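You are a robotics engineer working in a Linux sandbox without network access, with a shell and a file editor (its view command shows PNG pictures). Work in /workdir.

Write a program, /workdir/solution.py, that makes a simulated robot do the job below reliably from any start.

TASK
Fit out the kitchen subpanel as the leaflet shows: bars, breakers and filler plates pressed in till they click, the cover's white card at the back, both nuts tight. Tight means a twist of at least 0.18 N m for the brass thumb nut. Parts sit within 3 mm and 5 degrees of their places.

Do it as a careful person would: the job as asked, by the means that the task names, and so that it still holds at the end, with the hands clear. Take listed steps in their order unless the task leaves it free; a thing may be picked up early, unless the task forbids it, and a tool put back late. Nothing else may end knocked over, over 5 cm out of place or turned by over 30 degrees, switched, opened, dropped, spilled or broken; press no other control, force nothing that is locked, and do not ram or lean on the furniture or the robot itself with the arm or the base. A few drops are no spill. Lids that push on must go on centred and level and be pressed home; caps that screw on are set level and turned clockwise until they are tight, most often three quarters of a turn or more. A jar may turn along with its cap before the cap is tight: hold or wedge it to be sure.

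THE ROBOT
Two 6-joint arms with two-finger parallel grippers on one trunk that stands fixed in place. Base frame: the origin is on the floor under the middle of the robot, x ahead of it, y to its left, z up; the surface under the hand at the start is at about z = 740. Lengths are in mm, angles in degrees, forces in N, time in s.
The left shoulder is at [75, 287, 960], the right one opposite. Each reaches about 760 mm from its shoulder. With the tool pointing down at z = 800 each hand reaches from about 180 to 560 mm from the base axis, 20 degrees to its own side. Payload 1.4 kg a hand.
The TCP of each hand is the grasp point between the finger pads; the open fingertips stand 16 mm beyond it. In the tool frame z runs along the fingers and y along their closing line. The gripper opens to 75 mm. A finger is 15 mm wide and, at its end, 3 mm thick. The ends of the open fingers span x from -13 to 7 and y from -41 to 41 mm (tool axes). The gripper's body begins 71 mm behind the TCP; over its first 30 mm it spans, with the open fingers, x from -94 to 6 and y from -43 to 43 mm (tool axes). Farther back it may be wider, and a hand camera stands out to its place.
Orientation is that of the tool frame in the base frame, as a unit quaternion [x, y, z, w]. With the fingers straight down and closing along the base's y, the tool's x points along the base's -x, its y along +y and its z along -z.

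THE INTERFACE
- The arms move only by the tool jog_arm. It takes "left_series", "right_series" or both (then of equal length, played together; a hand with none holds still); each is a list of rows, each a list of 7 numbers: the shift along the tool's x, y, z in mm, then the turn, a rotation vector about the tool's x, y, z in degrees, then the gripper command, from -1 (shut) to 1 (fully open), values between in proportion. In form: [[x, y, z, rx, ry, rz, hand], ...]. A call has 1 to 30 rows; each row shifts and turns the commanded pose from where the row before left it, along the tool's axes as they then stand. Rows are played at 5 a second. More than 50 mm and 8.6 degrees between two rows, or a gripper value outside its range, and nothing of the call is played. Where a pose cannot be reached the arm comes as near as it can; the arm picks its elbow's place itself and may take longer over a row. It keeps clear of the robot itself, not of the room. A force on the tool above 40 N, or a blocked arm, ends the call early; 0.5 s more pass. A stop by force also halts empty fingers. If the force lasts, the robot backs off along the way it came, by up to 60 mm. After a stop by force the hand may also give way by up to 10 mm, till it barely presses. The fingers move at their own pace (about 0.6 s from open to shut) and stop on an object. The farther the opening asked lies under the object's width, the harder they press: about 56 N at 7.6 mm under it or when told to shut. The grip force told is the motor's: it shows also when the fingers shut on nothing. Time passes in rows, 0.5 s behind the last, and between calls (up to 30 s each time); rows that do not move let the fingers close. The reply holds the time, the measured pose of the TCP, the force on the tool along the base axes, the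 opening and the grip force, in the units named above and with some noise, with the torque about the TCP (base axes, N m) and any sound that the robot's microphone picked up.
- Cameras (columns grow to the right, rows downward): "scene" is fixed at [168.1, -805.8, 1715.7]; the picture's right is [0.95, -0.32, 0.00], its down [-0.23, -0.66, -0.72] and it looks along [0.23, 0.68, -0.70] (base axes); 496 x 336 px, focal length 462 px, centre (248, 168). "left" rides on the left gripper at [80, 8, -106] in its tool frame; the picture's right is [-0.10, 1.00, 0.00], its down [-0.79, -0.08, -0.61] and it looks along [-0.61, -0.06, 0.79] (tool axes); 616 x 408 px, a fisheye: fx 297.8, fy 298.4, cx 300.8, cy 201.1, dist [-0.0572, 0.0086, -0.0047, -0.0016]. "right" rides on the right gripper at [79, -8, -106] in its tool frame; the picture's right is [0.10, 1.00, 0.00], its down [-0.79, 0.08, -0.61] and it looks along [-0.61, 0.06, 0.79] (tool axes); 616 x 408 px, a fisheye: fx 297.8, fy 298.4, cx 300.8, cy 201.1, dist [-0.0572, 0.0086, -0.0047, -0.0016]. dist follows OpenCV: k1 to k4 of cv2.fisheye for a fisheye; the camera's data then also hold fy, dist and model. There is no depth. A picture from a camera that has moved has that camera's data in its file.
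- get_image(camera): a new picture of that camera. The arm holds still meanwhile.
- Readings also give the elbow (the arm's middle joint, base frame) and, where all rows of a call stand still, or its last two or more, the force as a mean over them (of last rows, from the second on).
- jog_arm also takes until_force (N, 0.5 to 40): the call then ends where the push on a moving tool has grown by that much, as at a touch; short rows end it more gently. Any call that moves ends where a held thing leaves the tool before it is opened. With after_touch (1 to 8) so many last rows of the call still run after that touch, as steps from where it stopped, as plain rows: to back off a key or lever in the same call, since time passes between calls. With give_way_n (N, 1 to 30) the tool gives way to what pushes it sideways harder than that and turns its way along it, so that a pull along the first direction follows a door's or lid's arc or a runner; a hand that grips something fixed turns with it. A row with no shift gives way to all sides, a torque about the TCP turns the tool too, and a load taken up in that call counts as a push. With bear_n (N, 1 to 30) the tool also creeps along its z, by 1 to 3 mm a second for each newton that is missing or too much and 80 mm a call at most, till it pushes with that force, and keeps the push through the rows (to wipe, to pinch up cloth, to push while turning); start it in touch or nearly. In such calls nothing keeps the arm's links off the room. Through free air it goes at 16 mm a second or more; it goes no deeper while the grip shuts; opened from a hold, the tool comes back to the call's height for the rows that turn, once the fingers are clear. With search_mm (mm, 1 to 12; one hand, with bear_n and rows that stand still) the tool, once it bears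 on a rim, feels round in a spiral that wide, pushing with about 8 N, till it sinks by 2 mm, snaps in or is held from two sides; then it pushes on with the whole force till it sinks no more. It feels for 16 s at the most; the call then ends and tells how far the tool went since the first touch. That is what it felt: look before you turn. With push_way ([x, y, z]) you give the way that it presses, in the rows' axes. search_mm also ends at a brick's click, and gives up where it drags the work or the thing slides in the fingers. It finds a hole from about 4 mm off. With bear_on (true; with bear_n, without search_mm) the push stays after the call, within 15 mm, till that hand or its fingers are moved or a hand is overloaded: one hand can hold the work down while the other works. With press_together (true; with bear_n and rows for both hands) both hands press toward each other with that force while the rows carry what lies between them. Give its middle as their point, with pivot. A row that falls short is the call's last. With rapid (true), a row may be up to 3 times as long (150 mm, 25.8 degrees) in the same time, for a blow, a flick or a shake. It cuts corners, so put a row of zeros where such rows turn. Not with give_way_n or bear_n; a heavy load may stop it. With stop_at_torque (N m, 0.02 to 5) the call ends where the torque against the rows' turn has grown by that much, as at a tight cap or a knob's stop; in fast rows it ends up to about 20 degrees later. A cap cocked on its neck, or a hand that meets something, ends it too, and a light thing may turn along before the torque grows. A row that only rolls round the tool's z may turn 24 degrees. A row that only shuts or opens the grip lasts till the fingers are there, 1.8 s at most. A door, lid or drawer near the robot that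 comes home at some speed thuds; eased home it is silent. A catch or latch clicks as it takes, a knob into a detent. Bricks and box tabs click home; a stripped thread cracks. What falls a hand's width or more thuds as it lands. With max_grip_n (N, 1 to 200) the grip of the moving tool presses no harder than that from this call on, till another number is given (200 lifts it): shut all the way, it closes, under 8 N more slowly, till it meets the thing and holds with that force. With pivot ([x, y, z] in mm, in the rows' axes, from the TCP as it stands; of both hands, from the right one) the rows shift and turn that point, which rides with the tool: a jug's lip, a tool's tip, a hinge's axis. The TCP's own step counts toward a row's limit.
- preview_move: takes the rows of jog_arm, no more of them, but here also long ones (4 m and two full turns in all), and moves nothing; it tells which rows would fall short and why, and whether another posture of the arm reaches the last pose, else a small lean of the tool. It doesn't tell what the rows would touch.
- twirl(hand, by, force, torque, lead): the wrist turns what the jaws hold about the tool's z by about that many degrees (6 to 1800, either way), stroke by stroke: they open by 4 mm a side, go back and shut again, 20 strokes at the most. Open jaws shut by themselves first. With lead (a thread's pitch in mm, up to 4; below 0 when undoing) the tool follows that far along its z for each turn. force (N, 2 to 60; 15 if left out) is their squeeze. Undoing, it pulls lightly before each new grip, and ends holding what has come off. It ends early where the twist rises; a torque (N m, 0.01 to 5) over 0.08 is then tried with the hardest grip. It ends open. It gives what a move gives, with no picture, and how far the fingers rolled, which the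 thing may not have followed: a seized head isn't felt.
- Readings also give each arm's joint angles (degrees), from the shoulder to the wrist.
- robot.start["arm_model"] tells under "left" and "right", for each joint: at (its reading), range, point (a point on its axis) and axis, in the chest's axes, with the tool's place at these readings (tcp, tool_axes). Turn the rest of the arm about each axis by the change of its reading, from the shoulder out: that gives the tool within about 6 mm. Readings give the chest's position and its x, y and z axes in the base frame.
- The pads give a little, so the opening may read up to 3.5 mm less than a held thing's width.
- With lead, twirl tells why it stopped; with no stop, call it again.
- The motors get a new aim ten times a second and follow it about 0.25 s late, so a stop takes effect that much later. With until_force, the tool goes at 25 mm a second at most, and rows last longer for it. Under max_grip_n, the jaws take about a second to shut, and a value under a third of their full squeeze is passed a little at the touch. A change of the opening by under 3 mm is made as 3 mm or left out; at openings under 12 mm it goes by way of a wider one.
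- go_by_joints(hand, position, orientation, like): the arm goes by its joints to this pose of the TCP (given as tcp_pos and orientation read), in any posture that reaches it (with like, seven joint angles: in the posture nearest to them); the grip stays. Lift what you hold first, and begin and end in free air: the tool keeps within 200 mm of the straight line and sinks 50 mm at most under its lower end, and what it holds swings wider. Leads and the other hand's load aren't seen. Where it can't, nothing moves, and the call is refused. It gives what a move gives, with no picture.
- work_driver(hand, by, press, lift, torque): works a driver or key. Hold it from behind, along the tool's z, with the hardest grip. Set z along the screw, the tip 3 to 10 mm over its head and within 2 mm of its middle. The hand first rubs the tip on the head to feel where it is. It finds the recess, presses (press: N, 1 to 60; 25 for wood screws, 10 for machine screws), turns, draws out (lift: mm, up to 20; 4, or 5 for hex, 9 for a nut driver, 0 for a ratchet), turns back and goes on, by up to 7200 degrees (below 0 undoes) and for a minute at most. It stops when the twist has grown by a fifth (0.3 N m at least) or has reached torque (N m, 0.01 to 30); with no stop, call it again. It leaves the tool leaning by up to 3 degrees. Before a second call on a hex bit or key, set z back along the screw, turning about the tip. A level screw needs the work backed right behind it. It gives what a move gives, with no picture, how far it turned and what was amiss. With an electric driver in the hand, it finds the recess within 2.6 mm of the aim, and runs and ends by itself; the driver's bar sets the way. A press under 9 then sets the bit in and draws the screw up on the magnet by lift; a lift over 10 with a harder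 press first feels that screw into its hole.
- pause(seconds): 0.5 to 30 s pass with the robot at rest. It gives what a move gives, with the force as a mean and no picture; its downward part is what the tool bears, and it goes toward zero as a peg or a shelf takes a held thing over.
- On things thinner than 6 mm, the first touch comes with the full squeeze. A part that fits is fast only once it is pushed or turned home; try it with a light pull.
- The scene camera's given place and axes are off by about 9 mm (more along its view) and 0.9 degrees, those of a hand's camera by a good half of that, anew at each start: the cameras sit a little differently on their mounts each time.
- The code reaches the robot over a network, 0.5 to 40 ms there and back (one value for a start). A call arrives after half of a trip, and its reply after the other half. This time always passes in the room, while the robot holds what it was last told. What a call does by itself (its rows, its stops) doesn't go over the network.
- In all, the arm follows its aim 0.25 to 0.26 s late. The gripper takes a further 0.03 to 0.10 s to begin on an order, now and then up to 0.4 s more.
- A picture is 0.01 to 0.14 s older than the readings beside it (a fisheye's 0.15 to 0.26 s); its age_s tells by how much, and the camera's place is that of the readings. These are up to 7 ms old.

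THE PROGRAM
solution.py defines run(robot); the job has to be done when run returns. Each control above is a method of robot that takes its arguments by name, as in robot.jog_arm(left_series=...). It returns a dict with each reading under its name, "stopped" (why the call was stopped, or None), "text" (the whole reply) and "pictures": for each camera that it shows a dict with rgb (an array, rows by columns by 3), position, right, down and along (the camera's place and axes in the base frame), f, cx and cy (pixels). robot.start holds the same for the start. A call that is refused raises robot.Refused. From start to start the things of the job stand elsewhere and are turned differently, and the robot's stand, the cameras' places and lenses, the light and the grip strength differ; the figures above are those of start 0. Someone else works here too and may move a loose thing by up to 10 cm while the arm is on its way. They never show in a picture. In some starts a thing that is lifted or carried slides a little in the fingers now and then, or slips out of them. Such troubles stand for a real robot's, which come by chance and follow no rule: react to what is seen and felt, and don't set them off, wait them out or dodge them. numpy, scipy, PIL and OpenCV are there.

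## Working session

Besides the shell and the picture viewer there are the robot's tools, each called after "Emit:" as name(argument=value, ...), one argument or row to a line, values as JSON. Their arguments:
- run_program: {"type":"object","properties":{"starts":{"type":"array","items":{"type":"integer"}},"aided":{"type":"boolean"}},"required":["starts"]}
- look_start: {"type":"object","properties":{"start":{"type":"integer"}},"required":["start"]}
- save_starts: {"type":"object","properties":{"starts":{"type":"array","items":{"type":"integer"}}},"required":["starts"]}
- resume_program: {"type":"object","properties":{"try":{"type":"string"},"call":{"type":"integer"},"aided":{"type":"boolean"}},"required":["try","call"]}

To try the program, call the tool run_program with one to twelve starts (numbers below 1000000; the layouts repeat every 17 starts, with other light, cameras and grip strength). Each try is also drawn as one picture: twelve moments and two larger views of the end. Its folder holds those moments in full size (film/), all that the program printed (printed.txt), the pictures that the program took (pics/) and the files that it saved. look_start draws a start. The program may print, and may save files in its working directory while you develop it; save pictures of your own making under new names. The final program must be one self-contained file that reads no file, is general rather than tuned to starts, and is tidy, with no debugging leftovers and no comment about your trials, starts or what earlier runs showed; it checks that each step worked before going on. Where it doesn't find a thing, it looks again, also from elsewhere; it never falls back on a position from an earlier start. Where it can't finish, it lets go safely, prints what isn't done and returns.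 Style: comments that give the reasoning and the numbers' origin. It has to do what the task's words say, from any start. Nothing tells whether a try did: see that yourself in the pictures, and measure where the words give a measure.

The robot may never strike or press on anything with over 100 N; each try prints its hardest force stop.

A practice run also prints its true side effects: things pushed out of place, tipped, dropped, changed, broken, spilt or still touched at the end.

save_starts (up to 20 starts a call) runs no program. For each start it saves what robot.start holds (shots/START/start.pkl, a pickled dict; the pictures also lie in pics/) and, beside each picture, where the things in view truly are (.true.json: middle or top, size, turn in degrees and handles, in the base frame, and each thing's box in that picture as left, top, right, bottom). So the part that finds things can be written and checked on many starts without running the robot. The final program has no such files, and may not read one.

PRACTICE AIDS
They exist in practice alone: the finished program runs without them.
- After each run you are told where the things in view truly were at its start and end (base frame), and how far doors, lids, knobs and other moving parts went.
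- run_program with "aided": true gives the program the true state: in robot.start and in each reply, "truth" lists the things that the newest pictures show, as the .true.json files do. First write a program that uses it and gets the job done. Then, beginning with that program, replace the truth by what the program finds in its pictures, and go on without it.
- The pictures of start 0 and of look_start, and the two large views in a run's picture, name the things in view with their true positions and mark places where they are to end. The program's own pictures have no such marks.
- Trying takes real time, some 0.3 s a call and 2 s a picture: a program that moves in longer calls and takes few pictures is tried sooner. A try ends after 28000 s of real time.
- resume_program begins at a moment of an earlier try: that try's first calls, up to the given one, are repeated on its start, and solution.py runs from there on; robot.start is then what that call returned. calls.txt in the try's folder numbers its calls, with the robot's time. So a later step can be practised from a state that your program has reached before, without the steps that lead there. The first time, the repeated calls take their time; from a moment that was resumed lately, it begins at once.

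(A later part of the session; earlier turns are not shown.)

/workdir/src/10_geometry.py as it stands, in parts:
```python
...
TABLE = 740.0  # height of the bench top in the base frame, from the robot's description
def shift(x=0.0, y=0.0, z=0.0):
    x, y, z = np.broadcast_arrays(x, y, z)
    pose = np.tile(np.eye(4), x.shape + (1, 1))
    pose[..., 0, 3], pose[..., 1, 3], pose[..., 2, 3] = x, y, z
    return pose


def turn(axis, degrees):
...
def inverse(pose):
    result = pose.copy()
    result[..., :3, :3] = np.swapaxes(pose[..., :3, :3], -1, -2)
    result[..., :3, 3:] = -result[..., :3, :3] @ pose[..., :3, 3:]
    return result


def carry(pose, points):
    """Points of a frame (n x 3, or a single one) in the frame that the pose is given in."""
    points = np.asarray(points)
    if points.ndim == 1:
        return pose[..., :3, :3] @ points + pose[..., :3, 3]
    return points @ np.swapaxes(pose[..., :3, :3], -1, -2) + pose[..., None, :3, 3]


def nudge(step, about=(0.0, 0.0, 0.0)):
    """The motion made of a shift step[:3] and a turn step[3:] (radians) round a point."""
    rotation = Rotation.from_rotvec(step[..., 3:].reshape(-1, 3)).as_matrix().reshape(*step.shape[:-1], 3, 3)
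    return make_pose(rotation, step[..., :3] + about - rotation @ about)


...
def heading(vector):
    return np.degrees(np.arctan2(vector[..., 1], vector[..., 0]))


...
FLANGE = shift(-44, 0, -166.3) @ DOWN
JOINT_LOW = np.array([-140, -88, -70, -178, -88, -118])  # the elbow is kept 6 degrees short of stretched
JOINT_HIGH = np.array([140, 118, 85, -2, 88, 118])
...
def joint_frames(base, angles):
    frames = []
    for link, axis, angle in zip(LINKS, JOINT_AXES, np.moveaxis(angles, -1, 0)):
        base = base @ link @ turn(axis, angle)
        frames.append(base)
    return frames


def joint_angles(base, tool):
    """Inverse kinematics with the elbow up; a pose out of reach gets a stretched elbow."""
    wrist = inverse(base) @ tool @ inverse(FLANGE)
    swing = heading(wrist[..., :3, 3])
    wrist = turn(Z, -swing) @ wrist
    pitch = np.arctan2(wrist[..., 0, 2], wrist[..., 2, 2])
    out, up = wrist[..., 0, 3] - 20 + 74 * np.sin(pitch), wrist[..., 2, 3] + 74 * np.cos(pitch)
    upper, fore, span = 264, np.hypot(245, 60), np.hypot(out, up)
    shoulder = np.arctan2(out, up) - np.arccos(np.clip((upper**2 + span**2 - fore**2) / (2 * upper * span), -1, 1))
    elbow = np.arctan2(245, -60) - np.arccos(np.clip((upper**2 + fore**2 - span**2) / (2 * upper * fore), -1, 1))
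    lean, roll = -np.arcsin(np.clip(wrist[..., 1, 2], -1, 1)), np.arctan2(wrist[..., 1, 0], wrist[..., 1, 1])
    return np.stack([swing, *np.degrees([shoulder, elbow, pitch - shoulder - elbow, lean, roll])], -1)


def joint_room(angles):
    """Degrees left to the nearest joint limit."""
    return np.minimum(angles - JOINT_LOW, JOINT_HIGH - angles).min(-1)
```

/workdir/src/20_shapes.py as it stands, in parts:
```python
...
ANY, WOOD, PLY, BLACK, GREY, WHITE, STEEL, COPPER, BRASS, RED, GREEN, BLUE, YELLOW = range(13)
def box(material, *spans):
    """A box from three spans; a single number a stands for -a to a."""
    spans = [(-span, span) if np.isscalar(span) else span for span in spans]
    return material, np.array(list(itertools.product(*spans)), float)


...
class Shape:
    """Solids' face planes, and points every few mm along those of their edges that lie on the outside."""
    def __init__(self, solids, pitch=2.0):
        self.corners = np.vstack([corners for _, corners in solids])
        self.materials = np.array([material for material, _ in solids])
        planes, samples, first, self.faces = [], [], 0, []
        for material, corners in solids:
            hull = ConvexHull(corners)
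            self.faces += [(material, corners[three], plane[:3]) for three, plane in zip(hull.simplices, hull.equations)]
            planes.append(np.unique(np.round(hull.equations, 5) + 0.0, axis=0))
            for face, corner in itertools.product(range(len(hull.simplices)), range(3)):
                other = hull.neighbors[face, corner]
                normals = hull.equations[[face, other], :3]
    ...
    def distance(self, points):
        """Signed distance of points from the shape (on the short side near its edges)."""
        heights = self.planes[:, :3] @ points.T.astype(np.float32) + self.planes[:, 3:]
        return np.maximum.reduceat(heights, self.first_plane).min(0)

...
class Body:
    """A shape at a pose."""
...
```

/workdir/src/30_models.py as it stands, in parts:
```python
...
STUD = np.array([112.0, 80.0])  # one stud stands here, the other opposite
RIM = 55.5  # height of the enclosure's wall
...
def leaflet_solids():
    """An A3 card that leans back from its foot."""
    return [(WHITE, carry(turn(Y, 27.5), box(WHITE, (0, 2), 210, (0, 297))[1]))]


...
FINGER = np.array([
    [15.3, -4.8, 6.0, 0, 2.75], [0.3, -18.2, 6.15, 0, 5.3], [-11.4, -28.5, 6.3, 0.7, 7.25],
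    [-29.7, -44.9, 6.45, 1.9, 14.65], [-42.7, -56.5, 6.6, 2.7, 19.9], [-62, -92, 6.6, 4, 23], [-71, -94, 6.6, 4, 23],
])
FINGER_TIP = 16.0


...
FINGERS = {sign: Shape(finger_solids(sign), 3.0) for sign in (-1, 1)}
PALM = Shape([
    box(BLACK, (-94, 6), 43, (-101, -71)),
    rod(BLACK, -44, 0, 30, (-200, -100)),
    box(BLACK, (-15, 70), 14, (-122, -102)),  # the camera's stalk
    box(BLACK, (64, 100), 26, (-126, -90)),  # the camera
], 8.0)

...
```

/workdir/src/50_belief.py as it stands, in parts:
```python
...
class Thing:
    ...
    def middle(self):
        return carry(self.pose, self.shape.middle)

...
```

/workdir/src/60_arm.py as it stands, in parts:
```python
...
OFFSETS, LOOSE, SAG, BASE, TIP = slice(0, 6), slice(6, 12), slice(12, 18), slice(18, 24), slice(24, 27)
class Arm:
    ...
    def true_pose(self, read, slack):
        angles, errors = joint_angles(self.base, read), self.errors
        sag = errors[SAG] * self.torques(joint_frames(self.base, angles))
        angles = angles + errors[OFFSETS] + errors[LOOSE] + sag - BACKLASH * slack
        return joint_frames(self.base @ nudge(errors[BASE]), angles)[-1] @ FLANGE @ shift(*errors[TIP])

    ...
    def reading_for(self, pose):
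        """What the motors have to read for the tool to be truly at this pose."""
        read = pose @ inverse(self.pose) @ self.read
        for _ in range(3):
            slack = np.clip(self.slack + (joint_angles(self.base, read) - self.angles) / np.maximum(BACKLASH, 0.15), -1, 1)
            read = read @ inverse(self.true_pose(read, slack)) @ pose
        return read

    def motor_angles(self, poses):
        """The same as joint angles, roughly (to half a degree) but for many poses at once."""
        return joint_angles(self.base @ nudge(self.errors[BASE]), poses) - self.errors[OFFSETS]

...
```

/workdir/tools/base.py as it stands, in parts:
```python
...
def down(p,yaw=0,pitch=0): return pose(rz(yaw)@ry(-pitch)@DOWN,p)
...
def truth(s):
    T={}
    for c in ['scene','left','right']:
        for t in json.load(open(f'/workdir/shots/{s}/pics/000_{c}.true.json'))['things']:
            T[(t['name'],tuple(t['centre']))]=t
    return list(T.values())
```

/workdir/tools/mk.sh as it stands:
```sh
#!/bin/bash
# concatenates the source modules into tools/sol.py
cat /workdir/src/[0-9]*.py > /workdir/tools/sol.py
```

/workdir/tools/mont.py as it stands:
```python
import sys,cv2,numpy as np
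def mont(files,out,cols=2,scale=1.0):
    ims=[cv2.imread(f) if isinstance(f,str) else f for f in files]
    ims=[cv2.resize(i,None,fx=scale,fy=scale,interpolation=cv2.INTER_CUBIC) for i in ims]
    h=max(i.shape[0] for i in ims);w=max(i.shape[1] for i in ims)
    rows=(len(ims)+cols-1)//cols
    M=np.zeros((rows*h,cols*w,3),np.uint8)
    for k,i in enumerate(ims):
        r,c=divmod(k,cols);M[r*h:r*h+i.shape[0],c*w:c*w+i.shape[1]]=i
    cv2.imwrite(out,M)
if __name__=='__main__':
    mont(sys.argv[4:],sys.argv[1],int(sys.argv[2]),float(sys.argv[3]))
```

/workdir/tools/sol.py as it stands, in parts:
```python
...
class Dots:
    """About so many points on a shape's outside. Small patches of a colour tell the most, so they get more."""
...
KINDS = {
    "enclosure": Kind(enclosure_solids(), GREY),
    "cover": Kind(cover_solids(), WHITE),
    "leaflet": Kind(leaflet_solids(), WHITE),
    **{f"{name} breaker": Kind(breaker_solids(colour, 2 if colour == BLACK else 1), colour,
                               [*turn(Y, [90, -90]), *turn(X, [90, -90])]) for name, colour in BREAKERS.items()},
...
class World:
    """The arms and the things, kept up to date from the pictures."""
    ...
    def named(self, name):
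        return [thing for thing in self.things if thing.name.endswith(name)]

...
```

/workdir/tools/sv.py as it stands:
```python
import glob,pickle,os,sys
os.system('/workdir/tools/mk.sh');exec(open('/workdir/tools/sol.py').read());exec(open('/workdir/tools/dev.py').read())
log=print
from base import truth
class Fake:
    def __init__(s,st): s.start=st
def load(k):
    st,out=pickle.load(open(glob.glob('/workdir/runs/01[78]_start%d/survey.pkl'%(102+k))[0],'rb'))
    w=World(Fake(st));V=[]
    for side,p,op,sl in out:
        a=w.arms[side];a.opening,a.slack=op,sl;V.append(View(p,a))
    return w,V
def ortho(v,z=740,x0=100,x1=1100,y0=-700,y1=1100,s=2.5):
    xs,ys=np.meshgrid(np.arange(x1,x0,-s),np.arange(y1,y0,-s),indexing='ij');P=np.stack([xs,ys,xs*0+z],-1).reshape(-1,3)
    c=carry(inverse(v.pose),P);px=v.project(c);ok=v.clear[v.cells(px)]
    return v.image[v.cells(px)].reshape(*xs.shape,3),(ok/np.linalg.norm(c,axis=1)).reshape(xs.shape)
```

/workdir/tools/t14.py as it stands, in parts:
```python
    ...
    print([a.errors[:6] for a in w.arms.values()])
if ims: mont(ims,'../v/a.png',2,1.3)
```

View /workdir/v/a.png

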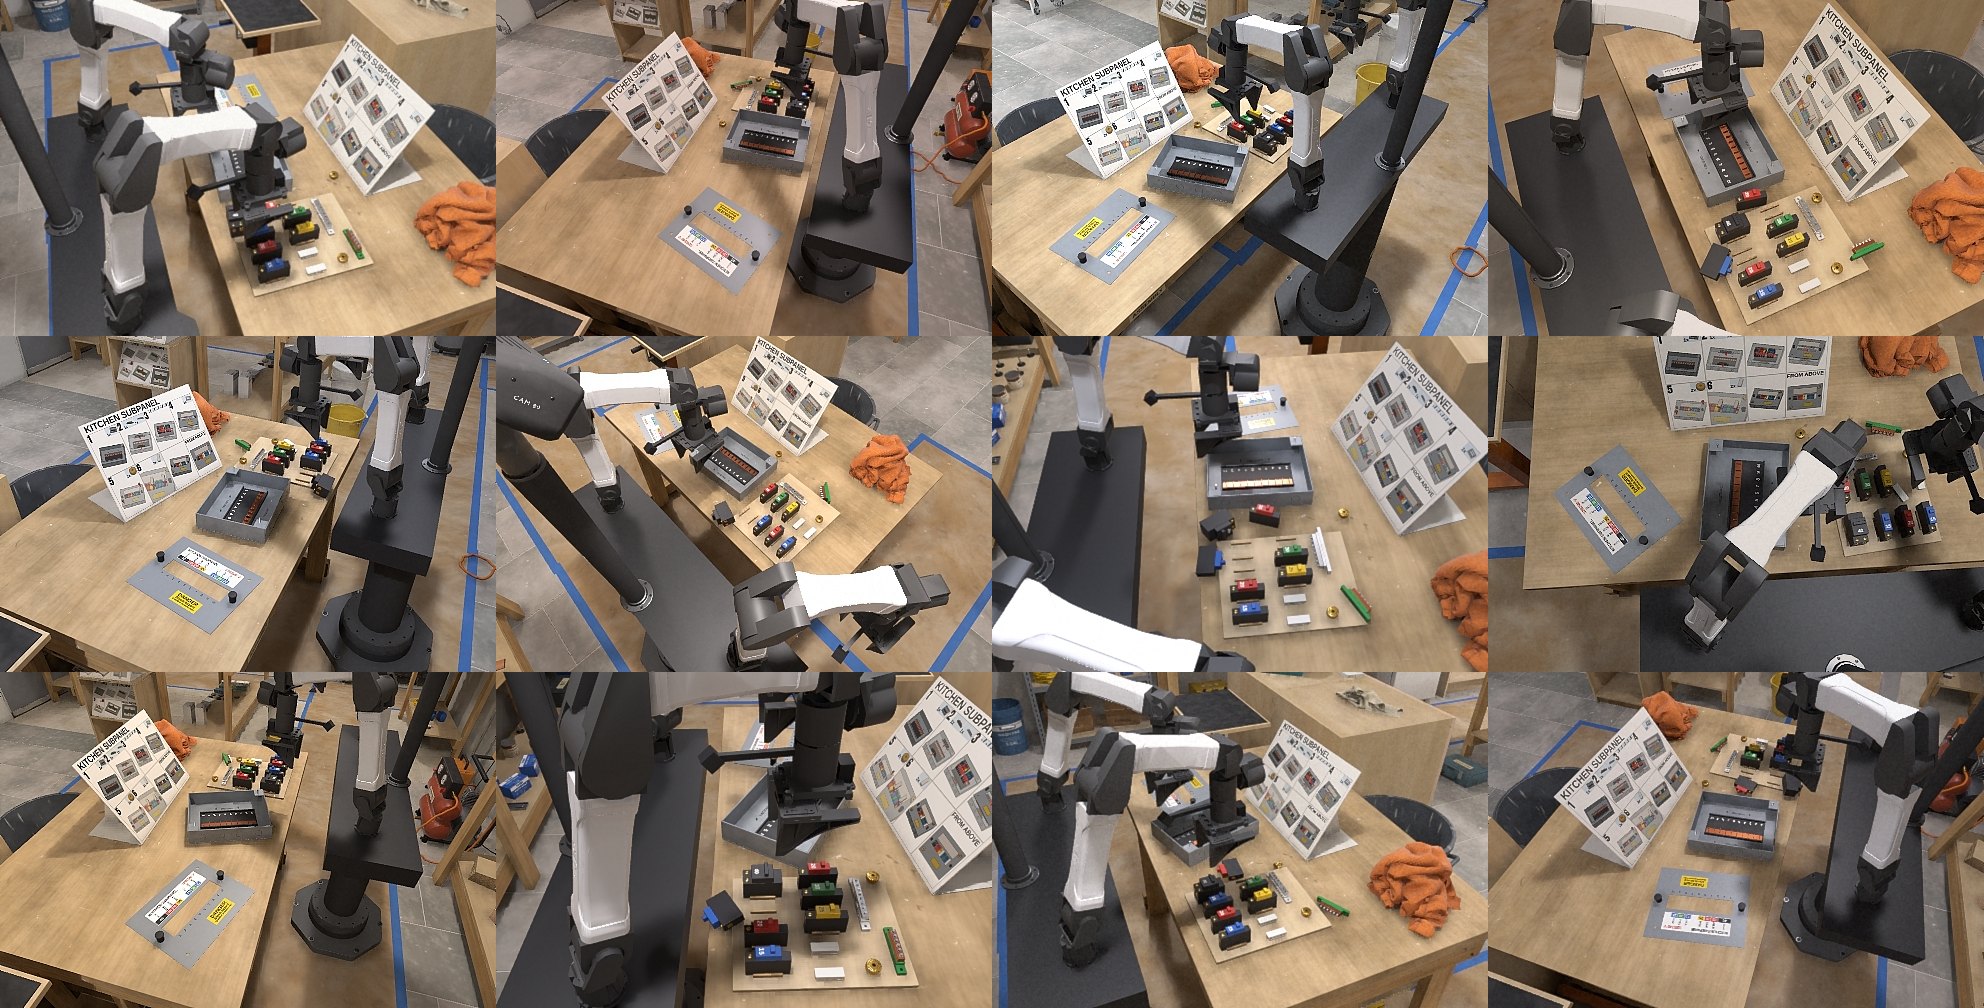

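```bash
cd /workdir; python3 - <<'E'
import re
def sub(f,a,b):
    s=open(f).read();assert s.count(a)==1,(f,a,s.count(a));open(f,'w').write(s.replace(a,b))
f='src/30_models.py'
sub(f,'''    """An A3 card that leans back from its foot."""
    return [(WHITE, carry(turn(Y, 27.5), box(WHITE, (0, 2), 210, (0, 297))[1]))]''','''    """An A3 card that leans back over its flat foot."""
    return [(WHITE, carry(turn(Y, 27.5), box(WHITE, (0, 2), 210, (0, 297))[1])), box(WHITE, (2, 140), 210, (-1, 1))]''')
sub(f,'''[-42.7, -56.5, 6.6, 2.7, 19.9], [-62, -92, 6.6, 4, 23], [-71, -94, 6.6, 4, 23],''','''[-45, -58.5, 6.6, 2.8, 20.8], [-52, -94, 6.6, 4, 23], [-71, -94, 6.6, 4, 23],''')
sub(f,'FINGER_TIP = 16.0\n','FINGER_TIP = FINGER[0, 0]\n')
sub(f,'''    box(BLACK, (-15, 70), 14, (-122, -102)),  # the camera's stalk
    box(BLACK, (64, 100), 26, (-126, -90)),  # the camera
], 8.0)''','''    box(BLACK, (-15, 70), 14, (-135, -115)),  # the camera's stalk
    box(BLACK, (70, 98), 20, (-138, -116)),  # its body
    box(BLACK, (72, 88), 16, (-116, -102)),  # its lens
], 8.0)
SHOULDER_PLATE = Shape([box(BLACK, (-100, 150), 400, (845, 890))])  # the trunk's top, which both arms stand on''')
f='src/10_geometry.py'
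sub(f,'''def joint_angles(base, tool):
    """Inverse kinematics with the elbow up; a pose out of reach gets a stretched elbow."""''','''def tool_pose(base, angles):
    return joint_frames(base, angles)[-1] @ FLANGE


def joint_angles(base, tool, longest=np.inf):
    """Inverse kinematics with the elbow up; a pose out of reach gets a stretched elbow, or one of the longest span."""''')
sub(f,"np.hypot(245, 60), np.hypot(out, up)","np.hypot(245, 60), np.minimum(np.hypot(out, up), longest)")
sub(f,'''    """Degrees left to the nearest joint limit."""
    return np.minimum(angles - JOINT_LOW, JOINT_HIGH - angles).min(-1)
''','''    """Degrees left to the nearest joint limit. The elbow's count a third: nearly stretched, it gains little reach by them."""
    return np.minimum((angles - JOINT_LOW) / (1, 1, 3, 1, 1, 1), JOINT_HIGH - angles).min(-1)


def within_reach(base, tool):
    """The pose itself if the arm reaches it, else one nearby that it does (515 mm is the span at the elbow's limit)."""
    return tool_pose(base, np.clip(joint_angles(base, tool, 515), JOINT_LOW, JOINT_HIGH))
''')
f='src/60_arm.py'
sub(f,"return joint_frames(self.base @ nudge(errors[BASE]), angles)[-1] @ FLANGE @ shift(*errors[TIP])","return tool_pose(self.base @ nudge(errors[BASE]), angles) @ shift(*errors[TIP])")
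sub(f,'''        read = pose @ inverse(self.pose) @ self.read
''','''        read = within_reach(self.base, pose @ inverse(self.pose) @ self.read)
''')
sub(f,"read = read @ inverse(self.true_pose(read, slack)) @ pose","read = within_reach(self.base, read @ inverse(self.true_pose(read, slack)) @ pose)")
E
cat > src/80_plan.py <<'E'
# ---------------------------------------------------------------------------------------------
# Free space
# ---------------------------------------------------------------------------------------------


@functools.cache
def skin(shape, count=300):
    """Points on a shape's edges and faces."""
    return np.float32(np.vstack([shape.points, Dots(shape, count).points]))


def finger_points(tools, openings):
    """For each pose of the tool, points on both fingers at each of its openings."""
    aside = np.float32(tools[:, None, None, :3, Y] * openings[:, :, None, None] / 2)
    points = [carry(np.float32(tools), skin(FINGERS[sign], 80))[:, None] + sign * aside for sign in (-1, 1)]
    return np.concatenate(points, 1).reshape(len(tools), -1, 3)


class Terrain:
    """The height of the highest thing on each square mm. What is clear of it can be lifted straight up."""

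    CORNER, SIZE = np.array([-120, -950]), (1100, 1900)
    TIGHT, ROOMY, WIDE = 1, 4, 10  # margins, mm: the least for fingers, what they should have, and that for all else

    def __init__(self, bodies):
        self.heights = np.full(self.SIZE, TABLE, np.float32)
        for body in [*bodies, Body(SHOULDER_PLATE, np.eye(4))]:
            self.stamp(body.shape, body.pose)
        self.widened = {margin: cv2.dilate(self.heights, np.uint8(np.hypot(*np.indices([2 * margin + 1] * 2) - margin) < margin + 0.5))
                        for margin in (self.TIGHT, self.ROOMY, self.WIDE)}

    def stamp(self, shape, pose):
        for planes, corners in zip(np.split(shape.planes @ inverse(pose), shape.first_plane[1:]), shape.solids):
            rows, columns = (slice(cells.min(), cells.max() + 1) for cells in self.cells(carry(pose, corners)))
            x, y = (cells + corner for cells, corner in zip(np.ogrid[rows, columns], self.CORNER))
            tops, bottoms = [], []
            for a, b, c, d in planes:
                (bottoms if c < 0 else tops).append(-(a * x + b * y + d) / np.copysign(abs(c) + 1e-9, c + 0.0))
            top, patch = np.min(tops, 0), self.heights[rows, columns]
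            np.maximum(patch, top, out=patch, where=top > np.max(bottoms, 0))

    def cells(self, points):
        return tuple(np.clip((points[..., k] + np.float32(0.5 - self.CORNER[k])).astype(np.int32), 0, self.SIZE[k] - 1) for k in (X, Y))

    def clearance(self, points, margin):
        """The least height of each set of points over whatever is within the margin of them."""
        return (points[..., Z] - self.widened[margin][self.cells(points)]).min(-1)

    def crowding(self, tools, widths, openings):
        """A cost for each grasp: none where the hand has room to close, infinite where it would strike something."""
        cost = np.where(self.clearance(carry(np.float32(tools), skin(PALM, 500)), self.WIDE) > 4, 0, np.inf)
        for some in np.array_split(np.flatnonzero(cost == 0), len(tools) // 100 + 1):
            if len(some):
                points = finger_points(tools[some], np.linspace(widths[some], openings[some], 3).T)
                cost[some] = np.select([self.clearance(points, margin) > 1 for margin in (self.ROOMY, self.TIGHT)], [0, 0.25], np.inf)
        return cost


# ---------------------------------------------------------------------------------------------
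# Grasps
# ---------------------------------------------------------------------------------------------

ACROSS = {X: turn(Z, 90), Y: np.eye(4), Z: turn(X, 90)}  # turns that lay the tool's closing line along an axis
GAPE = 14.0  # the fingers come down this much wider than the part: twice their error of aim, and as much again
PAD = np.array([(x, 0, z) for z in np.arange(14.5, -8, -1.5) for x in np.arange(5.2, 0.89 * z - 18.2, -1.5)])


def handles(name):
    """Where a part has two parallel faces: closing line, width, points between them, finger depths, and a cost."""
    if name.endswith("breaker"):
        sides = [(0, 0, 50), (0, 0, 28), (0, -24, 28), (0, 24, 28)]
        return [(ACROSS[Y], 41.8, [(x, 0, 51) for x in (-4, 0, 4)], (2.5, 5), 0),
                (ACROSS[X], np.ptp(KINDS[name].shape.corners[:, X]), sides, (8,), 0),
                (ACROSS[Z], 57.6, [(0, -9, 28.8)], (3, 6), 0.5)]
    if name.endswith("bar"):
        end = KINDS[name].shape.high[X] - 17  # of the metal block
        along = np.array([0, -1, 1]) * (end - 10)
        return [(ACROSS[Y], 15.8, [(x, 0, 7) for x in along], (1, 4.5), 0),
                (ACROSS[Y], 12.2, [(x, 0, 17) for x in along], (0, 2.5), 0.3),
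                (ACROSS[Z], 22, [(x, 0, 11) for x in along], (1, 4.5), 0.1),
                *[(ACROSS[X], 2 * end, [(0, 0, 17.5)], (0, 3), 0.1)] * int(2 * end + GAPE < 75)]
    if name == "filler":
        return [(ACROSS[Y], 48.8, [(0, 0, 11)], (0, 2, 6), 0), (ACROSS[X], 17.6, [(0, 0, 11)], (2, 6), 0),
                (ACROSS[Z], 15, [(0, 0, 7.5)], (2, 6), 0.1)]
    if name == "nut":
        return [*[(turn(Z, angle), 25.2, [(0, 0, 11)], (2.5, 6), 0) for angle in range(0, 180, 15)],
                (ACROSS[Z], 16, [(0, 0, 8)], (6,), 0.1)]
    # The cover hangs from one knob. Only pads that close along its length bear its weight's torque without creeping.
    return [(turn(Z, 90 + angle), 21.2, [(-120, 0, 14), (120, 0, 14)], (7, 9.5), abs(angle) / 100) for angle in range(-20, 21, 10)]


Grasps = collections.namedtuple("Grasps", "pose width cost family")  # arrays; the tool's pose is in the part's frame


@functools.cache
def grasps(name):
    """Every 10 degrees round each closing line, both ways round, where the pads meet the part and nothing else does."""
    shape, found = KINDS[name].shape, []

    def distances(points):
        near = ((points > shape.low - 2) & (points < shape.high + 2)).all(-1)
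        result = np.full(near.shape, 2.0)
        result[near] = shape.distance(points[near])
        return result

    for family, (across, width, aims, depths, cost) in enumerate(handles(name)):
        for aim, depth in itertools.product(aims, depths):
            tools = shift(*aim) @ across @ turn(Y, np.arange(0, 360, 10).repeat(2)) @ turn(Z, 36 * [0, 180]) @ shift(z=depth - FINGER_TIP)
            hand = np.hstack([finger_points(tools, np.full((len(tools), 1), width + 3.2)), carry(np.float32(tools), skin(PALM, 500))])
            area = np.min([np.sum(distances(carry(tools, PAD + (0, y, 0))) < 0.6, 1) for y in (-width / 2, width / 2)], 0) * 1.5**2
            lever = np.linalg.norm(aim - shape.middle)
            found += [(tools[k], width, cost + 20 / area[k] + lever / 150, family)
                      for k in np.flatnonzero((distances(hand).min(1) > 1.4) & (area > 30))]
    return Grasps(*map(np.array, zip(*found)))


# ---------------------------------------------------------------------------------------------
# Routes: a part may have to be set down and taken anew, to change hands or to be turned
# ---------------------------------------------------------------------------------------------

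# Closing fingers pull a light part round to themselves, so as a last resort it can be taken askew.
SKEWS = np.array([(Z, 0), *[(axis, k * angle) for angle in (12, 24) for axis in (X, Z) for k in (-1, 1)]])
Hop = collections.namedtuple("Hop", "arm grasp width opening family target final")


def strain(arm, tools, rise=0):
    """A cost for each pose of the tool: it grows with the tool's lean and toward the joints' limits."""
    cost = np.full(len(tools), np.inf)
    near = np.flatnonzero((tools[:, Z, Z] < -0.4) & (np.linalg.norm(tools[:, :2, 3] - arm.base[:2, 3], axis=1) < 740))
    room = np.min([joint_room(arm.motor_angles(shift(z=height) @ tools[near])) for height in {0, rise}], 0)
    cost[near] = np.where(room > 2, 0.5 * (1 + tools[near, Z, Z]) + 0.4 * np.exp(-np.abs(room - 2) / 4), np.inf)
    return cost


class Router:
    """Finds the cheapest chain of hops from where a part is to one of its goals.

    costs[place, arm, grasp] is the price of that arm holding the part so at that place. Place 0 is
    where it is now, then come the goals, then spots to set it down. A hop keeps its arm and grasp.
    """

    def __init__(self, world, thing, goals, rise, failures):
        self.world, self.thing, self.goals, self.rise = world, thing, goals, rise
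        self.arms, self.terrain = list(world.arms.values()), Terrain(world.found(thing))
        self.grasps = grasps(thing.name)
        if thing.parent in self.arms:  # the grasp that it is held by comes last
            held = inverse(thing.local), thing.parent.opening, 0, 0
            self.grasps = Grasps(*(np.append(column, [value], 0) for column, value in zip(self.grasps, held)))
        self.prices = 1 + self.grasps.cost + 0.7 * np.array([[failures[arm, k] for k in self.grasps.family] for arm in self.arms])

    def costs_at(self, place, rise=0, skew=(Z, 0)):
        """Costs for each arm and grasp, with the hand's room looked at."""
        tools = place @ self.grasps.pose @ shift(z=FINGER_TIP) @ turn(*skew) @ shift(z=-FINGER_TIP)
        costs = np.array([strain(arm, tools, rise) for arm in self.arms]) + abs(skew[1]) / 8
        some = np.flatnonzero(costs.min(0) < np.inf)
        costs[:, some] += self.terrain.crowding(tools[some], self.grasps.width[some], self.opening(some, skew))
        return costs

    def opening(self, grasp, skew):
        return np.minimum(self.grasps.width[grasp] + GAPE + 0.6 * abs(skew[1]), 75)

    def spots(self, rest):
        """Poses on flat, free ground amid the job's things (there is bench there for sure), and a cost for each."""
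        shape, terrain, random = self.thing.shape, self.terrain, np.random.default_rng(0)
        outline = [carry(other.pose, other.shape.corners) for other in self.world.found() if other.kind.large and other.name != "leaflet"]
        hull = ConvexHull(np.vstack(outline)[:, :2])
        middles = random.uniform(hull.min_bound, hull.max_bound, (4000, 2))
        middles = middles[(middles @ hull.equations[:, :2].T + hull.equations[:, 2]).max(1) < -10 - shape.radius / 4]
        floors = terrain.heights[terrain.cells(middles)]
        spots = shift(*middles.T, floors) @ turn(Z, random.uniform(0, 360, len(middles))) @ shift(*-carry(rest, shape.middle)[:2]) @ rest
        points = skin(shape)[:: len(skin(shape)) // 300]
        foot = points[carry(rest, points)[:, Z] < 0.5]
        spots = spots[terrain.clearance(carry(spots, foot), terrain.TIGHT) > -0.7]
        points, foot = carry(np.float32(spots), points), carry(np.float32(spots), foot)
        borne = np.ptp(terrain.heights[terrain.cells(foot)], axis=1) < 0.7
        cost = np.select([terrain.clearance(points, margin) > -0.7 for margin in (terrain.WIDE, terrain.ROOMY)], [0, 0.3], np.inf)
        cost += np.linalg.norm(carry(spots, shape.middle) - self.thing.middle, axis=1) / 2000 + 0.2 * (rest[Z, Z] < 0.9)
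        return spots[borne & (cost < np.inf)][:700], cost[borne & (cost < np.inf)][:700]

    def rough_costs(self, spots, columns):
        """Costs at spots that all have the part lying the same way up, as if there were nothing but flat ground."""
        costs = np.full((len(spots), *columns.shape), np.inf, np.float32)
        for number, arm in enumerate(self.arms if len(spots) else ()):
            some = np.flatnonzero(columns[number] & ((spots[0] @ self.grasps.pose)[:, Z, Z] < -0.4))
            tools, ground = spots[0] @ self.grasps.pose[some], carry(spots[0], self.thing.shape.corners)[:, Z].min()
            corners = [carry(tools @ shift(y=sign * self.opening(some, SKEWS[0]) / 2), FINGERS[sign].corners) for sign in (-1, 1)]
            some = some[np.hstack([*corners, carry(tools, PALM.corners) - 3])[..., Z].min(1) > ground + 1]
            for part in np.array_split(some, len(some) // 40 + 1):
                tools = spots[:, None] @ self.grasps.pose[part]
                costs[:, number, part] = strain(arm, tools.reshape(-1, 4, 4)).reshape(tools.shape[:2])
        return costs

    def cheapest(self, places, costs, fees, checked):
        """Price, first way and first stop of the best chain. The hand's room is looked at only along promising chains."""
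        used = np.flatnonzero(costs.reshape(len(costs), -1).min(0) < np.inf)
        table, prices = costs.reshape(len(costs), -1)[:, used], np.float32(self.prices.ravel()[used])
        fees = np.float32(fees)
        while len(used):
            to_go = np.where(np.isin(np.arange(len(places)), np.arange(len(self.goals)) + 1), 0, np.inf).astype(np.float32)
            for _ in range(4):
                live = np.flatnonzero(to_go[1:] < np.inf) + 1
                onward = (table[live] + to_go[live, None]).min(0) + prices
                to_go = np.minimum(to_go, (table + onward).min(1) + fees)
            chain, place = [], 0
            while 0 < to_go[place] < np.inf:
                way = (table[place] + onward).argmin()
                place = (table[1:, way] + to_go[1:]).argmin() + 1
                chain.append((used[way], place))
            if not chain:
                break
            if checked[[place for _, place in chain]].all():
                self.chain = chain
                return to_go[0], *chain[0]
            for _, place in chain:
                if not checked[place]:
                    table[place], checked[place] = np.maximum(table[place], self.costs_at(places[place]).ravel()[used]), True
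        return np.inf, None, None

    def first_hop(self):
        """Tries the direct way first, then one stop, then more, and only then a grasp askew."""
        thing, ends = self.thing, [self.costs_at(goal, self.rise) for goal in self.goals]
        if np.min(ends) == np.inf:
            return None
        if thing.parent in self.arms:
            starts = [np.full(self.prices.shape, np.inf)]
            starts[0][self.arms.index(thing.parent), -1] = 0
        else:
            starts = [self.costs_at(thing.pose, 15)]
        rests = (thing.kind.rests[:, None] @ thing.kind.sameness).reshape(-1, 4, 4)
        rests = [rests[0], *[rests[(rests[:, Z, :3] @ thing.pose[Z, :3]).argmax()]] * int(thing.pose[Z, Z] < 0.8)]
        stops = []
        for scope, enough in enumerate((2.8, 5, 7, np.inf)):
            if scope == 1:
                stops = [self.spots(rest) for rest in rests]
            if scope == 3 and thing.parent is None and not thing.kind.large:
                starts += [self.costs_at(thing.pose, 15, skew) for skew in SKEWS[1:]]
            known = np.float32([np.min(starts, 0), *ends])
            columns = (known.min(0) < np.inf) | (scope > 1)
            places = np.vstack([[thing.pose], self.goals, *[spots for spots, _ in stops]])
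            costs = np.vstack([known, *[self.rough_costs(spots, columns) for spots, _ in stops]])
            fees = np.hstack([np.zeros(len(known)), *[fee for _, fee in stops]])
            price, way, place = self.cheapest(places, costs, fees, np.arange(len(places)) < len(known))
            self.dbg = scope, price, len(places), places
            if price < enough:
                arm, grasp = np.unravel_index(way, self.prices.shape)
                skew = SKEWS[np.argmin(starts, 0)[arm, grasp]]
                pose = self.grasps.pose[grasp] @ shift(z=FINGER_TIP) @ turn(*skew) @ shift(z=-FINGER_TIP)
                self.skew, self.plain = skew, self.grasps.pose[grasp]
                return Hop(self.arms[arm], pose, self.grasps.width[grasp], self.opening(grasp, skew), self.grasps.family[grasp],
                           places[place], place < len(known))
        return None


E
python3 - <<'E'
s=open('/workdir/src/20_shapes.py').read()
s=s.replace("        self.corners = np.vstack([corners for _, corners in solids])\n","        self.solids = [corners for _, corners in solids]\n        self.corners = np.vstack(self.solids)\n")
open('/workdir/src/20_shapes.py','w').write(s)
E
cat > tools/t16.py <<'E'
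exec(open('sv.py').read())
def world(k):
    st,out=pickle.load(open(glob.glob('/workdir/runs/01[78]_start%d/survey.pkl'%(102+k))[0],'rb'))
    w=World(Fake(st));tr=truth(k)
    for th,(n,P) in zip(w.things,pickle.load(open('../v/det%d.pkl'%k,'rb'))): th.local=P
    for a in w.arms.values(): a.errors[BASE][0]=0
    for th in w.things:
        if th.kind.large: th.local=shift(*th.pose[:2,3],TABLE)@turn(Z,heading(th.pose[:3,0]))
        else:
            if k==5 and th.name=='filler' and th.pose[2,2]<.5: th.local=shift(0,-55,0)@w.named('filler')[0].local
            if th.pose[2,2]>.94:
                z=min((740,749),key=lambda z:abs(th.pose[2,3]-z));th.local=shift(*th.pose[:2,3],z)@turn(Z,heading(th.pose[:3,0]))
    return w
SL=lambda i:shift((i-5.5)*19,0,8.5)
def job(w):
    E=w.enclosure;out=(E.pose[:2,3]-w.arms['left'].base[:2,3])@E.pose[:2,0]>0
    B=[('black breaker',SL(1.5)),('red breaker',SL(3)),('red breaker',SL(4)),('yellow breaker',SL(5)),('blue breaker',SL(7)),('green breaker',SL(8)),('blue breaker',SL(9))]
    J=[('neutral bar',shift(0,66,4),25),('ground bar',shift(0,-66,4),25)]+[(n,p,55) for n,p in (B if out else B[::-1])]
    return J+[('cover',shift(z=RIM),25),('nut',shift(*STUD,RIM+2.5),25),('nut',shift(*-STUD,RIM+2.5),25),('filler',shift(9.5,0,51),20),('filler',shift(85.5,0,51),20)]
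if __name__=='__main__':
  for k in map(int,sys.argv[1:]):
    w=world(k);E=w.enclosure;t0=time.time();print('== layout',k);hops=0
    for name,S,rise in job(w):
        th=min((t for t in w.named(name) if t.parent is None),key=lambda t:np.linalg.norm(t.middle-E.middle));s='%-8s'%name[:8];t1=time.time()
        for n in range(6):
            r=Router(w,th,E.pose@S@th.kind.sameness,rise,collections.Counter());h=r.first_hop()
            if not h: s+=' NOPLAN'+('' if hasattr(r,'dbg') else '(goal)');break
            tl=lambda T:np.degrees(np.arccos(-T[2,2]))
            s+=' %s%d[s%d %.1f t%d>%d%s]'%(h.arm.side[0].upper(),h.family,*r.dbg[:2],tl(th.pose@h.grasp),tl(h.target@r.plain),' sk%d'%r.skew[1] if r.skew[1] else '');hops+=1
            th.local=h.target
            if h.final: break
            s+='(%d,%d,%d)'%tuple(th.pose[:3,3])
        th.local,th.parent=S,E
        print(s,'%.1fs'%(time.time()-t1),flush=True)
    print('hops',hops,'%.0fs'%(time.time()-t0))
E
cd tools; timeout 500 python3 t16.py 0
```

```text
== layout 0
neutral  R0[s1 3.7 t40>40](449,137,748) L0[s0 1.5 t0>0] 0.6s
ground b R3[s1 3.3 t29>29](580,-194,749) R0[s0 1.7 t30>30] 0.4s
black br L0[s0 1.3 t0>0] 0.2s
red brea L0[s0 1.4 t19>19] 0.2s
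red brea L0[s0 1.9 t29>29] 0.1s
yellow b R0[s0 1.7 t40>40] 0.2s
blue bre L1[s0 1.3 t20>20] 0.2s
green br R0[s0 1.5 t40>40] 0.2s
blue bre R0[s0 1.5 t30>30] 0.1s
cover    L2[s1 4.8 t19>19](559,494,740) L2[s0 2.4 t0>0] 0.8s
nut      NOPLAN 1.3s
nut      R2[s0 1.7 t50>50] 0.7s
filler   R0[s1 2.7 t0>0](350,-106,749) L0[s0 1.5 t10>10] 0.3s
filler   R0[s0 1.6 t20>20] 0.1s
hops 17 5s
```

```bash
cd /workdir/tools; (timeout 550 python3 t16.py 1 2 3 4 5 6 7 8 > ../v/p1.txt &) ; sleep 2; timeout 550 python3 t16.py 9 10 11 12 13 14 15 16 > ../v/p2.txt; sleep 20; cat ../v/p1.txt ../v/p2.txt | grep -E "layout|NOPLAN|sk|hops|s2|s3"
```

```text
== layout 1
hops 15 8s
== layout 2
blue bre NOPLAN 0.4s
hops 14 4s
== layout 3
ground b NOPLAN 0.2s
hops 22 6s
== layout 4
ground b NOPLAN 0.2s
black br R2[s2 4.5 t14>10](366,-21,758) R0[s1 2.6 t50>40](365,-31,740) L1[s0 1.1 t10>10] 0.4s
red brea R2[s2 4.9 t14>10](502,-33,748) R0[s1 2.9 t50>40](376,-27,740) L0[s0 1.3 t10>10] 0.3s
hops 22 4s
== layout 5
hops 15 2s
== layout 6
ground b R2[s2 4.7 t4>0](521,-217,757) R3[s1 3.1 t50>40](486,-197,749) R0[s0 1.3 t10>10] 0.4s
hops 17 4s
== layout 7
ground b R2[s3 8.8 t40>50 sk12](341,141,748) L2[s2 4.9 t10>10](367,423,748) L3[s1 3.1 t49>40](358,429,740) L0[s0 1.4 t0>0] 1.2s
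black br L2[s2 4.7 t20>10](372,114,758) L0[s1 2.7 t50>40](347,183,740) L1[s0 1.2 t20>20] 0.4s
nut      NOPLAN 0.9s
hops 23 5s
== layout 8
ground b NOPLAN 0.2s
hops 18 3s
== layout 9
blue bre NOPLAN 1.1s
black br NOPLAN 0.6s
hops 19 10s
== layout 10
ground b R2[s3 7.3 t45>50](530,-4,757) L2[s2 5.3 t30>30](401,586,750) L3[s1 3.2 t50>40](411,564,742) L0[s0 1.4 t0>0] 1.8s
hops 18 4s
== layout 11
ground b R2[s2 5.2 t21>30](426,157,756) L3[s1 3.1 t49>40](466,412,742) L0[s0 1.2 t10>10] 0.5s
blue bre L2[s2 5.2 t9>0](502,425,751) L0[s1 2.8 t50>40](427,539,742) L1[s0 1.2 t0>0] 0.7s
hops 21 4s
== layout 12
ground b R3[s2 5.2 t54>40](535,-88,749) R0[s1 2.9 t30>30](322,187,740) L0[s0 1.2 t0>0] 0.5s
black br L2[s2 4.9 t33>30](439,-103,782) L0[s1 2.8 t50>40](308,163,740) L0[s0 1.2 t0>0] 0.3s
hops 19 3s
== layout 13
neutral  R1[s3 7.9 t23>19 sk-12](608,-34,749) R0[s1 3.8 t49>49](363,270,740) L0[s0 1.8 t10>10] 0.5s
ground b R2[s2 5.6 t43>50](367,270,748) L3[s1 3.1 t49>40](352,366,740) L0[s0 1.2 t0>0] 0.6s
nut      NOPLAN 0.7s
hops 22 4s
== layout 14
neutral  NOPLAN 0.2s
ground b NOPLAN 0.2s
blue bre L2[s2 5.0 t12>10](482,545,751) L0[s1 2.7 t50>40](411,528,742) L1[s0 1.1 t0>0] 0.4s
hops 19 3s
== layout 15
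ground b R2[s2 5.0 t15>19](524,-232,757) R3[s1 3.3 t50>40](481,-214,749) R0[s0 1.4 t10>10] 1.4s
hops 18 4s
== layout 16
ground b R3[s2 5.3 t53>40](571,-101,749) R0[s1 3.1 t20>20](351,118,740) L3[s0 1.5 t10>10] 0.4s
hops 19 3s
```

```bash
cd /workdir/tools; cat > t17.py <<'E'
__name__='x';exec(open('t16.py').read())
from mont import mont
ims=[]
for arg in sys.argv[1:]:
    k,nm=arg.split(':');w=world(int(k));E=w.enclosure
    for name,S,rise in job(w):
        th=min((t for t in w.named(name) if t.parent is None),key=lambda t:np.linalg.norm(t.middle-E.middle))
        if name.startswith(nm):
            r=Router(w,th,E.pose@S@th.kind.sameness,rise,collections.Counter());h=r.first_hop()
            if not h:
                g=r.grasps;T=th.pose@g.pose;print(arg,th.middle,'tilt',np.degrees(np.arccos(th.pose[2,2])).round(),'axes',th.pose[:3,:3].T.round(1).tolist(),len(T))
                for a in r.arms:
                    ok=strain(a,T,15)<np.inf;rr=np.linalg.norm(th.middle[:2]-a.base[:2,3])
                    print(' ',a.side,'r%.0f h%.0f'%(rr,heading(th.middle-a.base[:3,3])),'ik',ok.sum(),end=' ')
                    if ok.any():
                        pc=r.terrain.clearance(carry(T[ok],skin(PALM,500)),10);fc=r.terrain.clearance(finger_points(T[ok],np.linspace(g.width[ok],r.opening(ok,(2,0)),3).T),1)
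                        b=np.argsort(-np.minimum(pc-4,fc-1))[:4]
                        print([(int(g.family[ok][i]),int(np.degrees(np.arccos(-T[ok][i,2,2]))),round(float(pc[i]),1),round(float(fc[i]),1)) for i in b],end='')
                    print()
                H=r.terrain.heights.copy();r.terrain.stamp(th.shape,th.pose);i,j=r.terrain.cells(th.middle);sl=np.s_[max(i-200,0):i+200,j-200:j+200]
                im=cv2.applyColorMap(np.uint8(np.clip((r.terrain.heights[sl]-740)*3,0,255)),cv2.COLORMAP_VIRIDIS);im[(r.terrain.heights>H)[sl]]//=np.uint8([4,2,1]);im[...,2][(r.terrain.heights>H)[sl]]=255
                ims.append(cv2.putText(np.ascontiguousarray(im[::-1,::-1]),arg,(5,20),0,.7,(255,255,255),2))
        th.local,th.parent=S,E
mont(ims,'../v/a.png',4,1)
E
python3 t17.py 0:nut 2:blue 3:ground 4:ground 7:nut 8:ground 9:bl 13:nut 14:ground 14:neu
```

```text
0:nut [683.5  30.6 748. ] tilt 0.0 axes [[1.0, 0.0, 0.0], [-0.0, 1.0, 0.0], [0.0, 0.0, 1.0]] 1800
  left r679 h-23 ik 20 [(8, 59, -11.2, 2.8), (9, 49, -39.3, 4.8), (10, 49, -40.6, 4.8), (9, 49, -41.5, 2.5)]
  right r706 h28 ik 7 [(3, 60, -18.5, 4.6), (3, 60, -20.2, 2.8), (2, 60, -26.5, 4.6), (2, 60, -28.2, 2.8)]
2:blue [208.1 -96.3 752.8] tilt 100.0 axes [[-0.2, -0.0, 1.0], [-0.5, 0.9, -0.1], [-0.9, -0.5, -0.2]] 424
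  left r423 h-70 ik 10 [(2, 11, -19.8, 1.2), (2, 11, -22.7, -1.8), (2, 11, -57.1, -81.9), (2, 11, -50.2, -84.8)]
  right r252 h54 ik 27 [(2, 18, -8.3, -15.1), (2, 18, -11.2, -17.9), (2, 11, -19.8, 1.2), (2, 11, -22.7, -1.8)]
3:ground [ 681.5 -291.8  747.9] tilt 91.0 axes [[0.5, -0.9, -0.0], [-0.0, -0.0, 1.0], [-0.9, -0.5, -0.0]] 924
  left r858 h-44 ik 0 
  right r622 h1 ik 2 [(3, 50, 5.5, -1.0), (3, 60, -20.0, -2.6)]
4:ground [ 639.5 -255.8  750. ] tilt 85.0 axes [[0.4, 0.9, -0.1], [-0.1, -0.1, -1.0], [-0.9, 0.4, 0.1]] 924
  left r803 h-44 ik 0 
  right r581 h4 ik 36 [(2, 34, 26.9, 0.5), (2, 44, 33.1, -0.9), (2, 54, 7.6, -1.4), (2, 54, 3.5, -2.1)]
7:nut [644.7  83.8 748.8] tilt 102.0 axes [[0.5, -0.3, -0.8], [-0.8, 0.1, -0.5], [0.2, 1.0, -0.2]] 1800
  left r623 h-20 ik 86 [(12, 35, 49.0, -4.9), (12, 54, 0.7, -5.0), (12, 45, 25.5, -5.1), (0, 33, 38.8, -6.3)]
  right r699 h33 ik 43 [(0, 46, 27.7, -7.9), (0, 54, 7.2, -8.3), (0, 54, 5.2, -10.4), (11, 47, 22.2, -10.5)]
8:ground [ 699.9 -151.7  748. ] tilt 90.0 axes [[0.1, 1.0, 0.0], [-0.0, -0.0, 1.0], [1.0, -0.1, 0.0]] 924
  left r783 h-35 ik 0 
  right r657 h13 ik 0 
9:bl [ 222.  -122.2  755.7] tilt 90.0 axes [[-0.2, -0.0, 1.0], [-1.0, -0.1, -0.2], [0.1, -1.0, 0.0]] 424
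  left r452 h-69 ik 20 [(2, 19, 24.7, -2.1), (2, 19, 27.6, -2.1), (2, 0, -19.6, -23.1), (2, 0, -22.6, -26.1)]
  right r241 h48 ik 33 [(2, 0, -19.6, -23.1), (2, 0, -22.6, -26.1), (2, 9, 8.8, -27.5), (2, 9, 5.9, -30.4)]
9:bl [215.1 -16.9 764.1] tilt 98.0 axes [[-0.2, -0.0, 1.0], [0.7, 0.7, 0.1], [-0.7, 0.7, -0.1]] 416
  left r353 h-64 ik 15 [(2, 7, -48.5, -97.8), (2, 7, -51.5, -100.8), (2, 11, -62.5, -106.5), (2, 11, -65.5, -109.4)]
  right r323 h61 ik 8 [(2, 38, -92.9, -101.0), (2, 48, -117.5, -109.2), (2, 48, -119.5, -111.2), (2, 58, -144.1, -117.3)]
13:nut [703.6 157.1 748. ] tilt 0.0 axes [[-0.5, -0.9, 0.0], [0.9, -0.5, 0.0], [0.0, 0.0, 1.0]] 1800
  left r659 h-13 ik 26 [(7, 40, -28.8, -0.4), (7, 40, -31.5, -0.6), (5, 50, -40.7, -17.8), (5, 50, -43.0, -20.1)]
  right r789 h35 ik 0 
14:ground [638.8 -93.  757.2] tilt 87.0 axes [[0.4, -0.9, -0.0], [0.1, 0.0, -1.0], [0.9, 0.4, 0.1]] 924
  left r700 h-34 ik 4 [(2, 59, -12.1, 1.4), (2, 59, -12.2, 1.3), (2, 59, -13.9, -0.4), (2, 59, -13.9, -0.4)]
  right r615 h20 ik 0 
14:neu [586.   49.3 757. ] tilt 96.0 axes [[-0.0, 1.0, 0.0], [0.1, 0.0, -1.0], [-1.0, -0.0, -0.1]] 834
  left r583 h-25 ik 56 [(2, 10, 46.6, 4.8), (2, 10, 73.8, 4.4), (2, 20, 7.6, 4.0), (2, 20, 62.7, 3.6)]
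  right r631 h34 ik 19 [(2, 31, 15.3, -5.0), (2, 50, -3.4, -5.7), (2, 31, 12.3, -8.0), (2, 50, -5.6, -6.2)]
```

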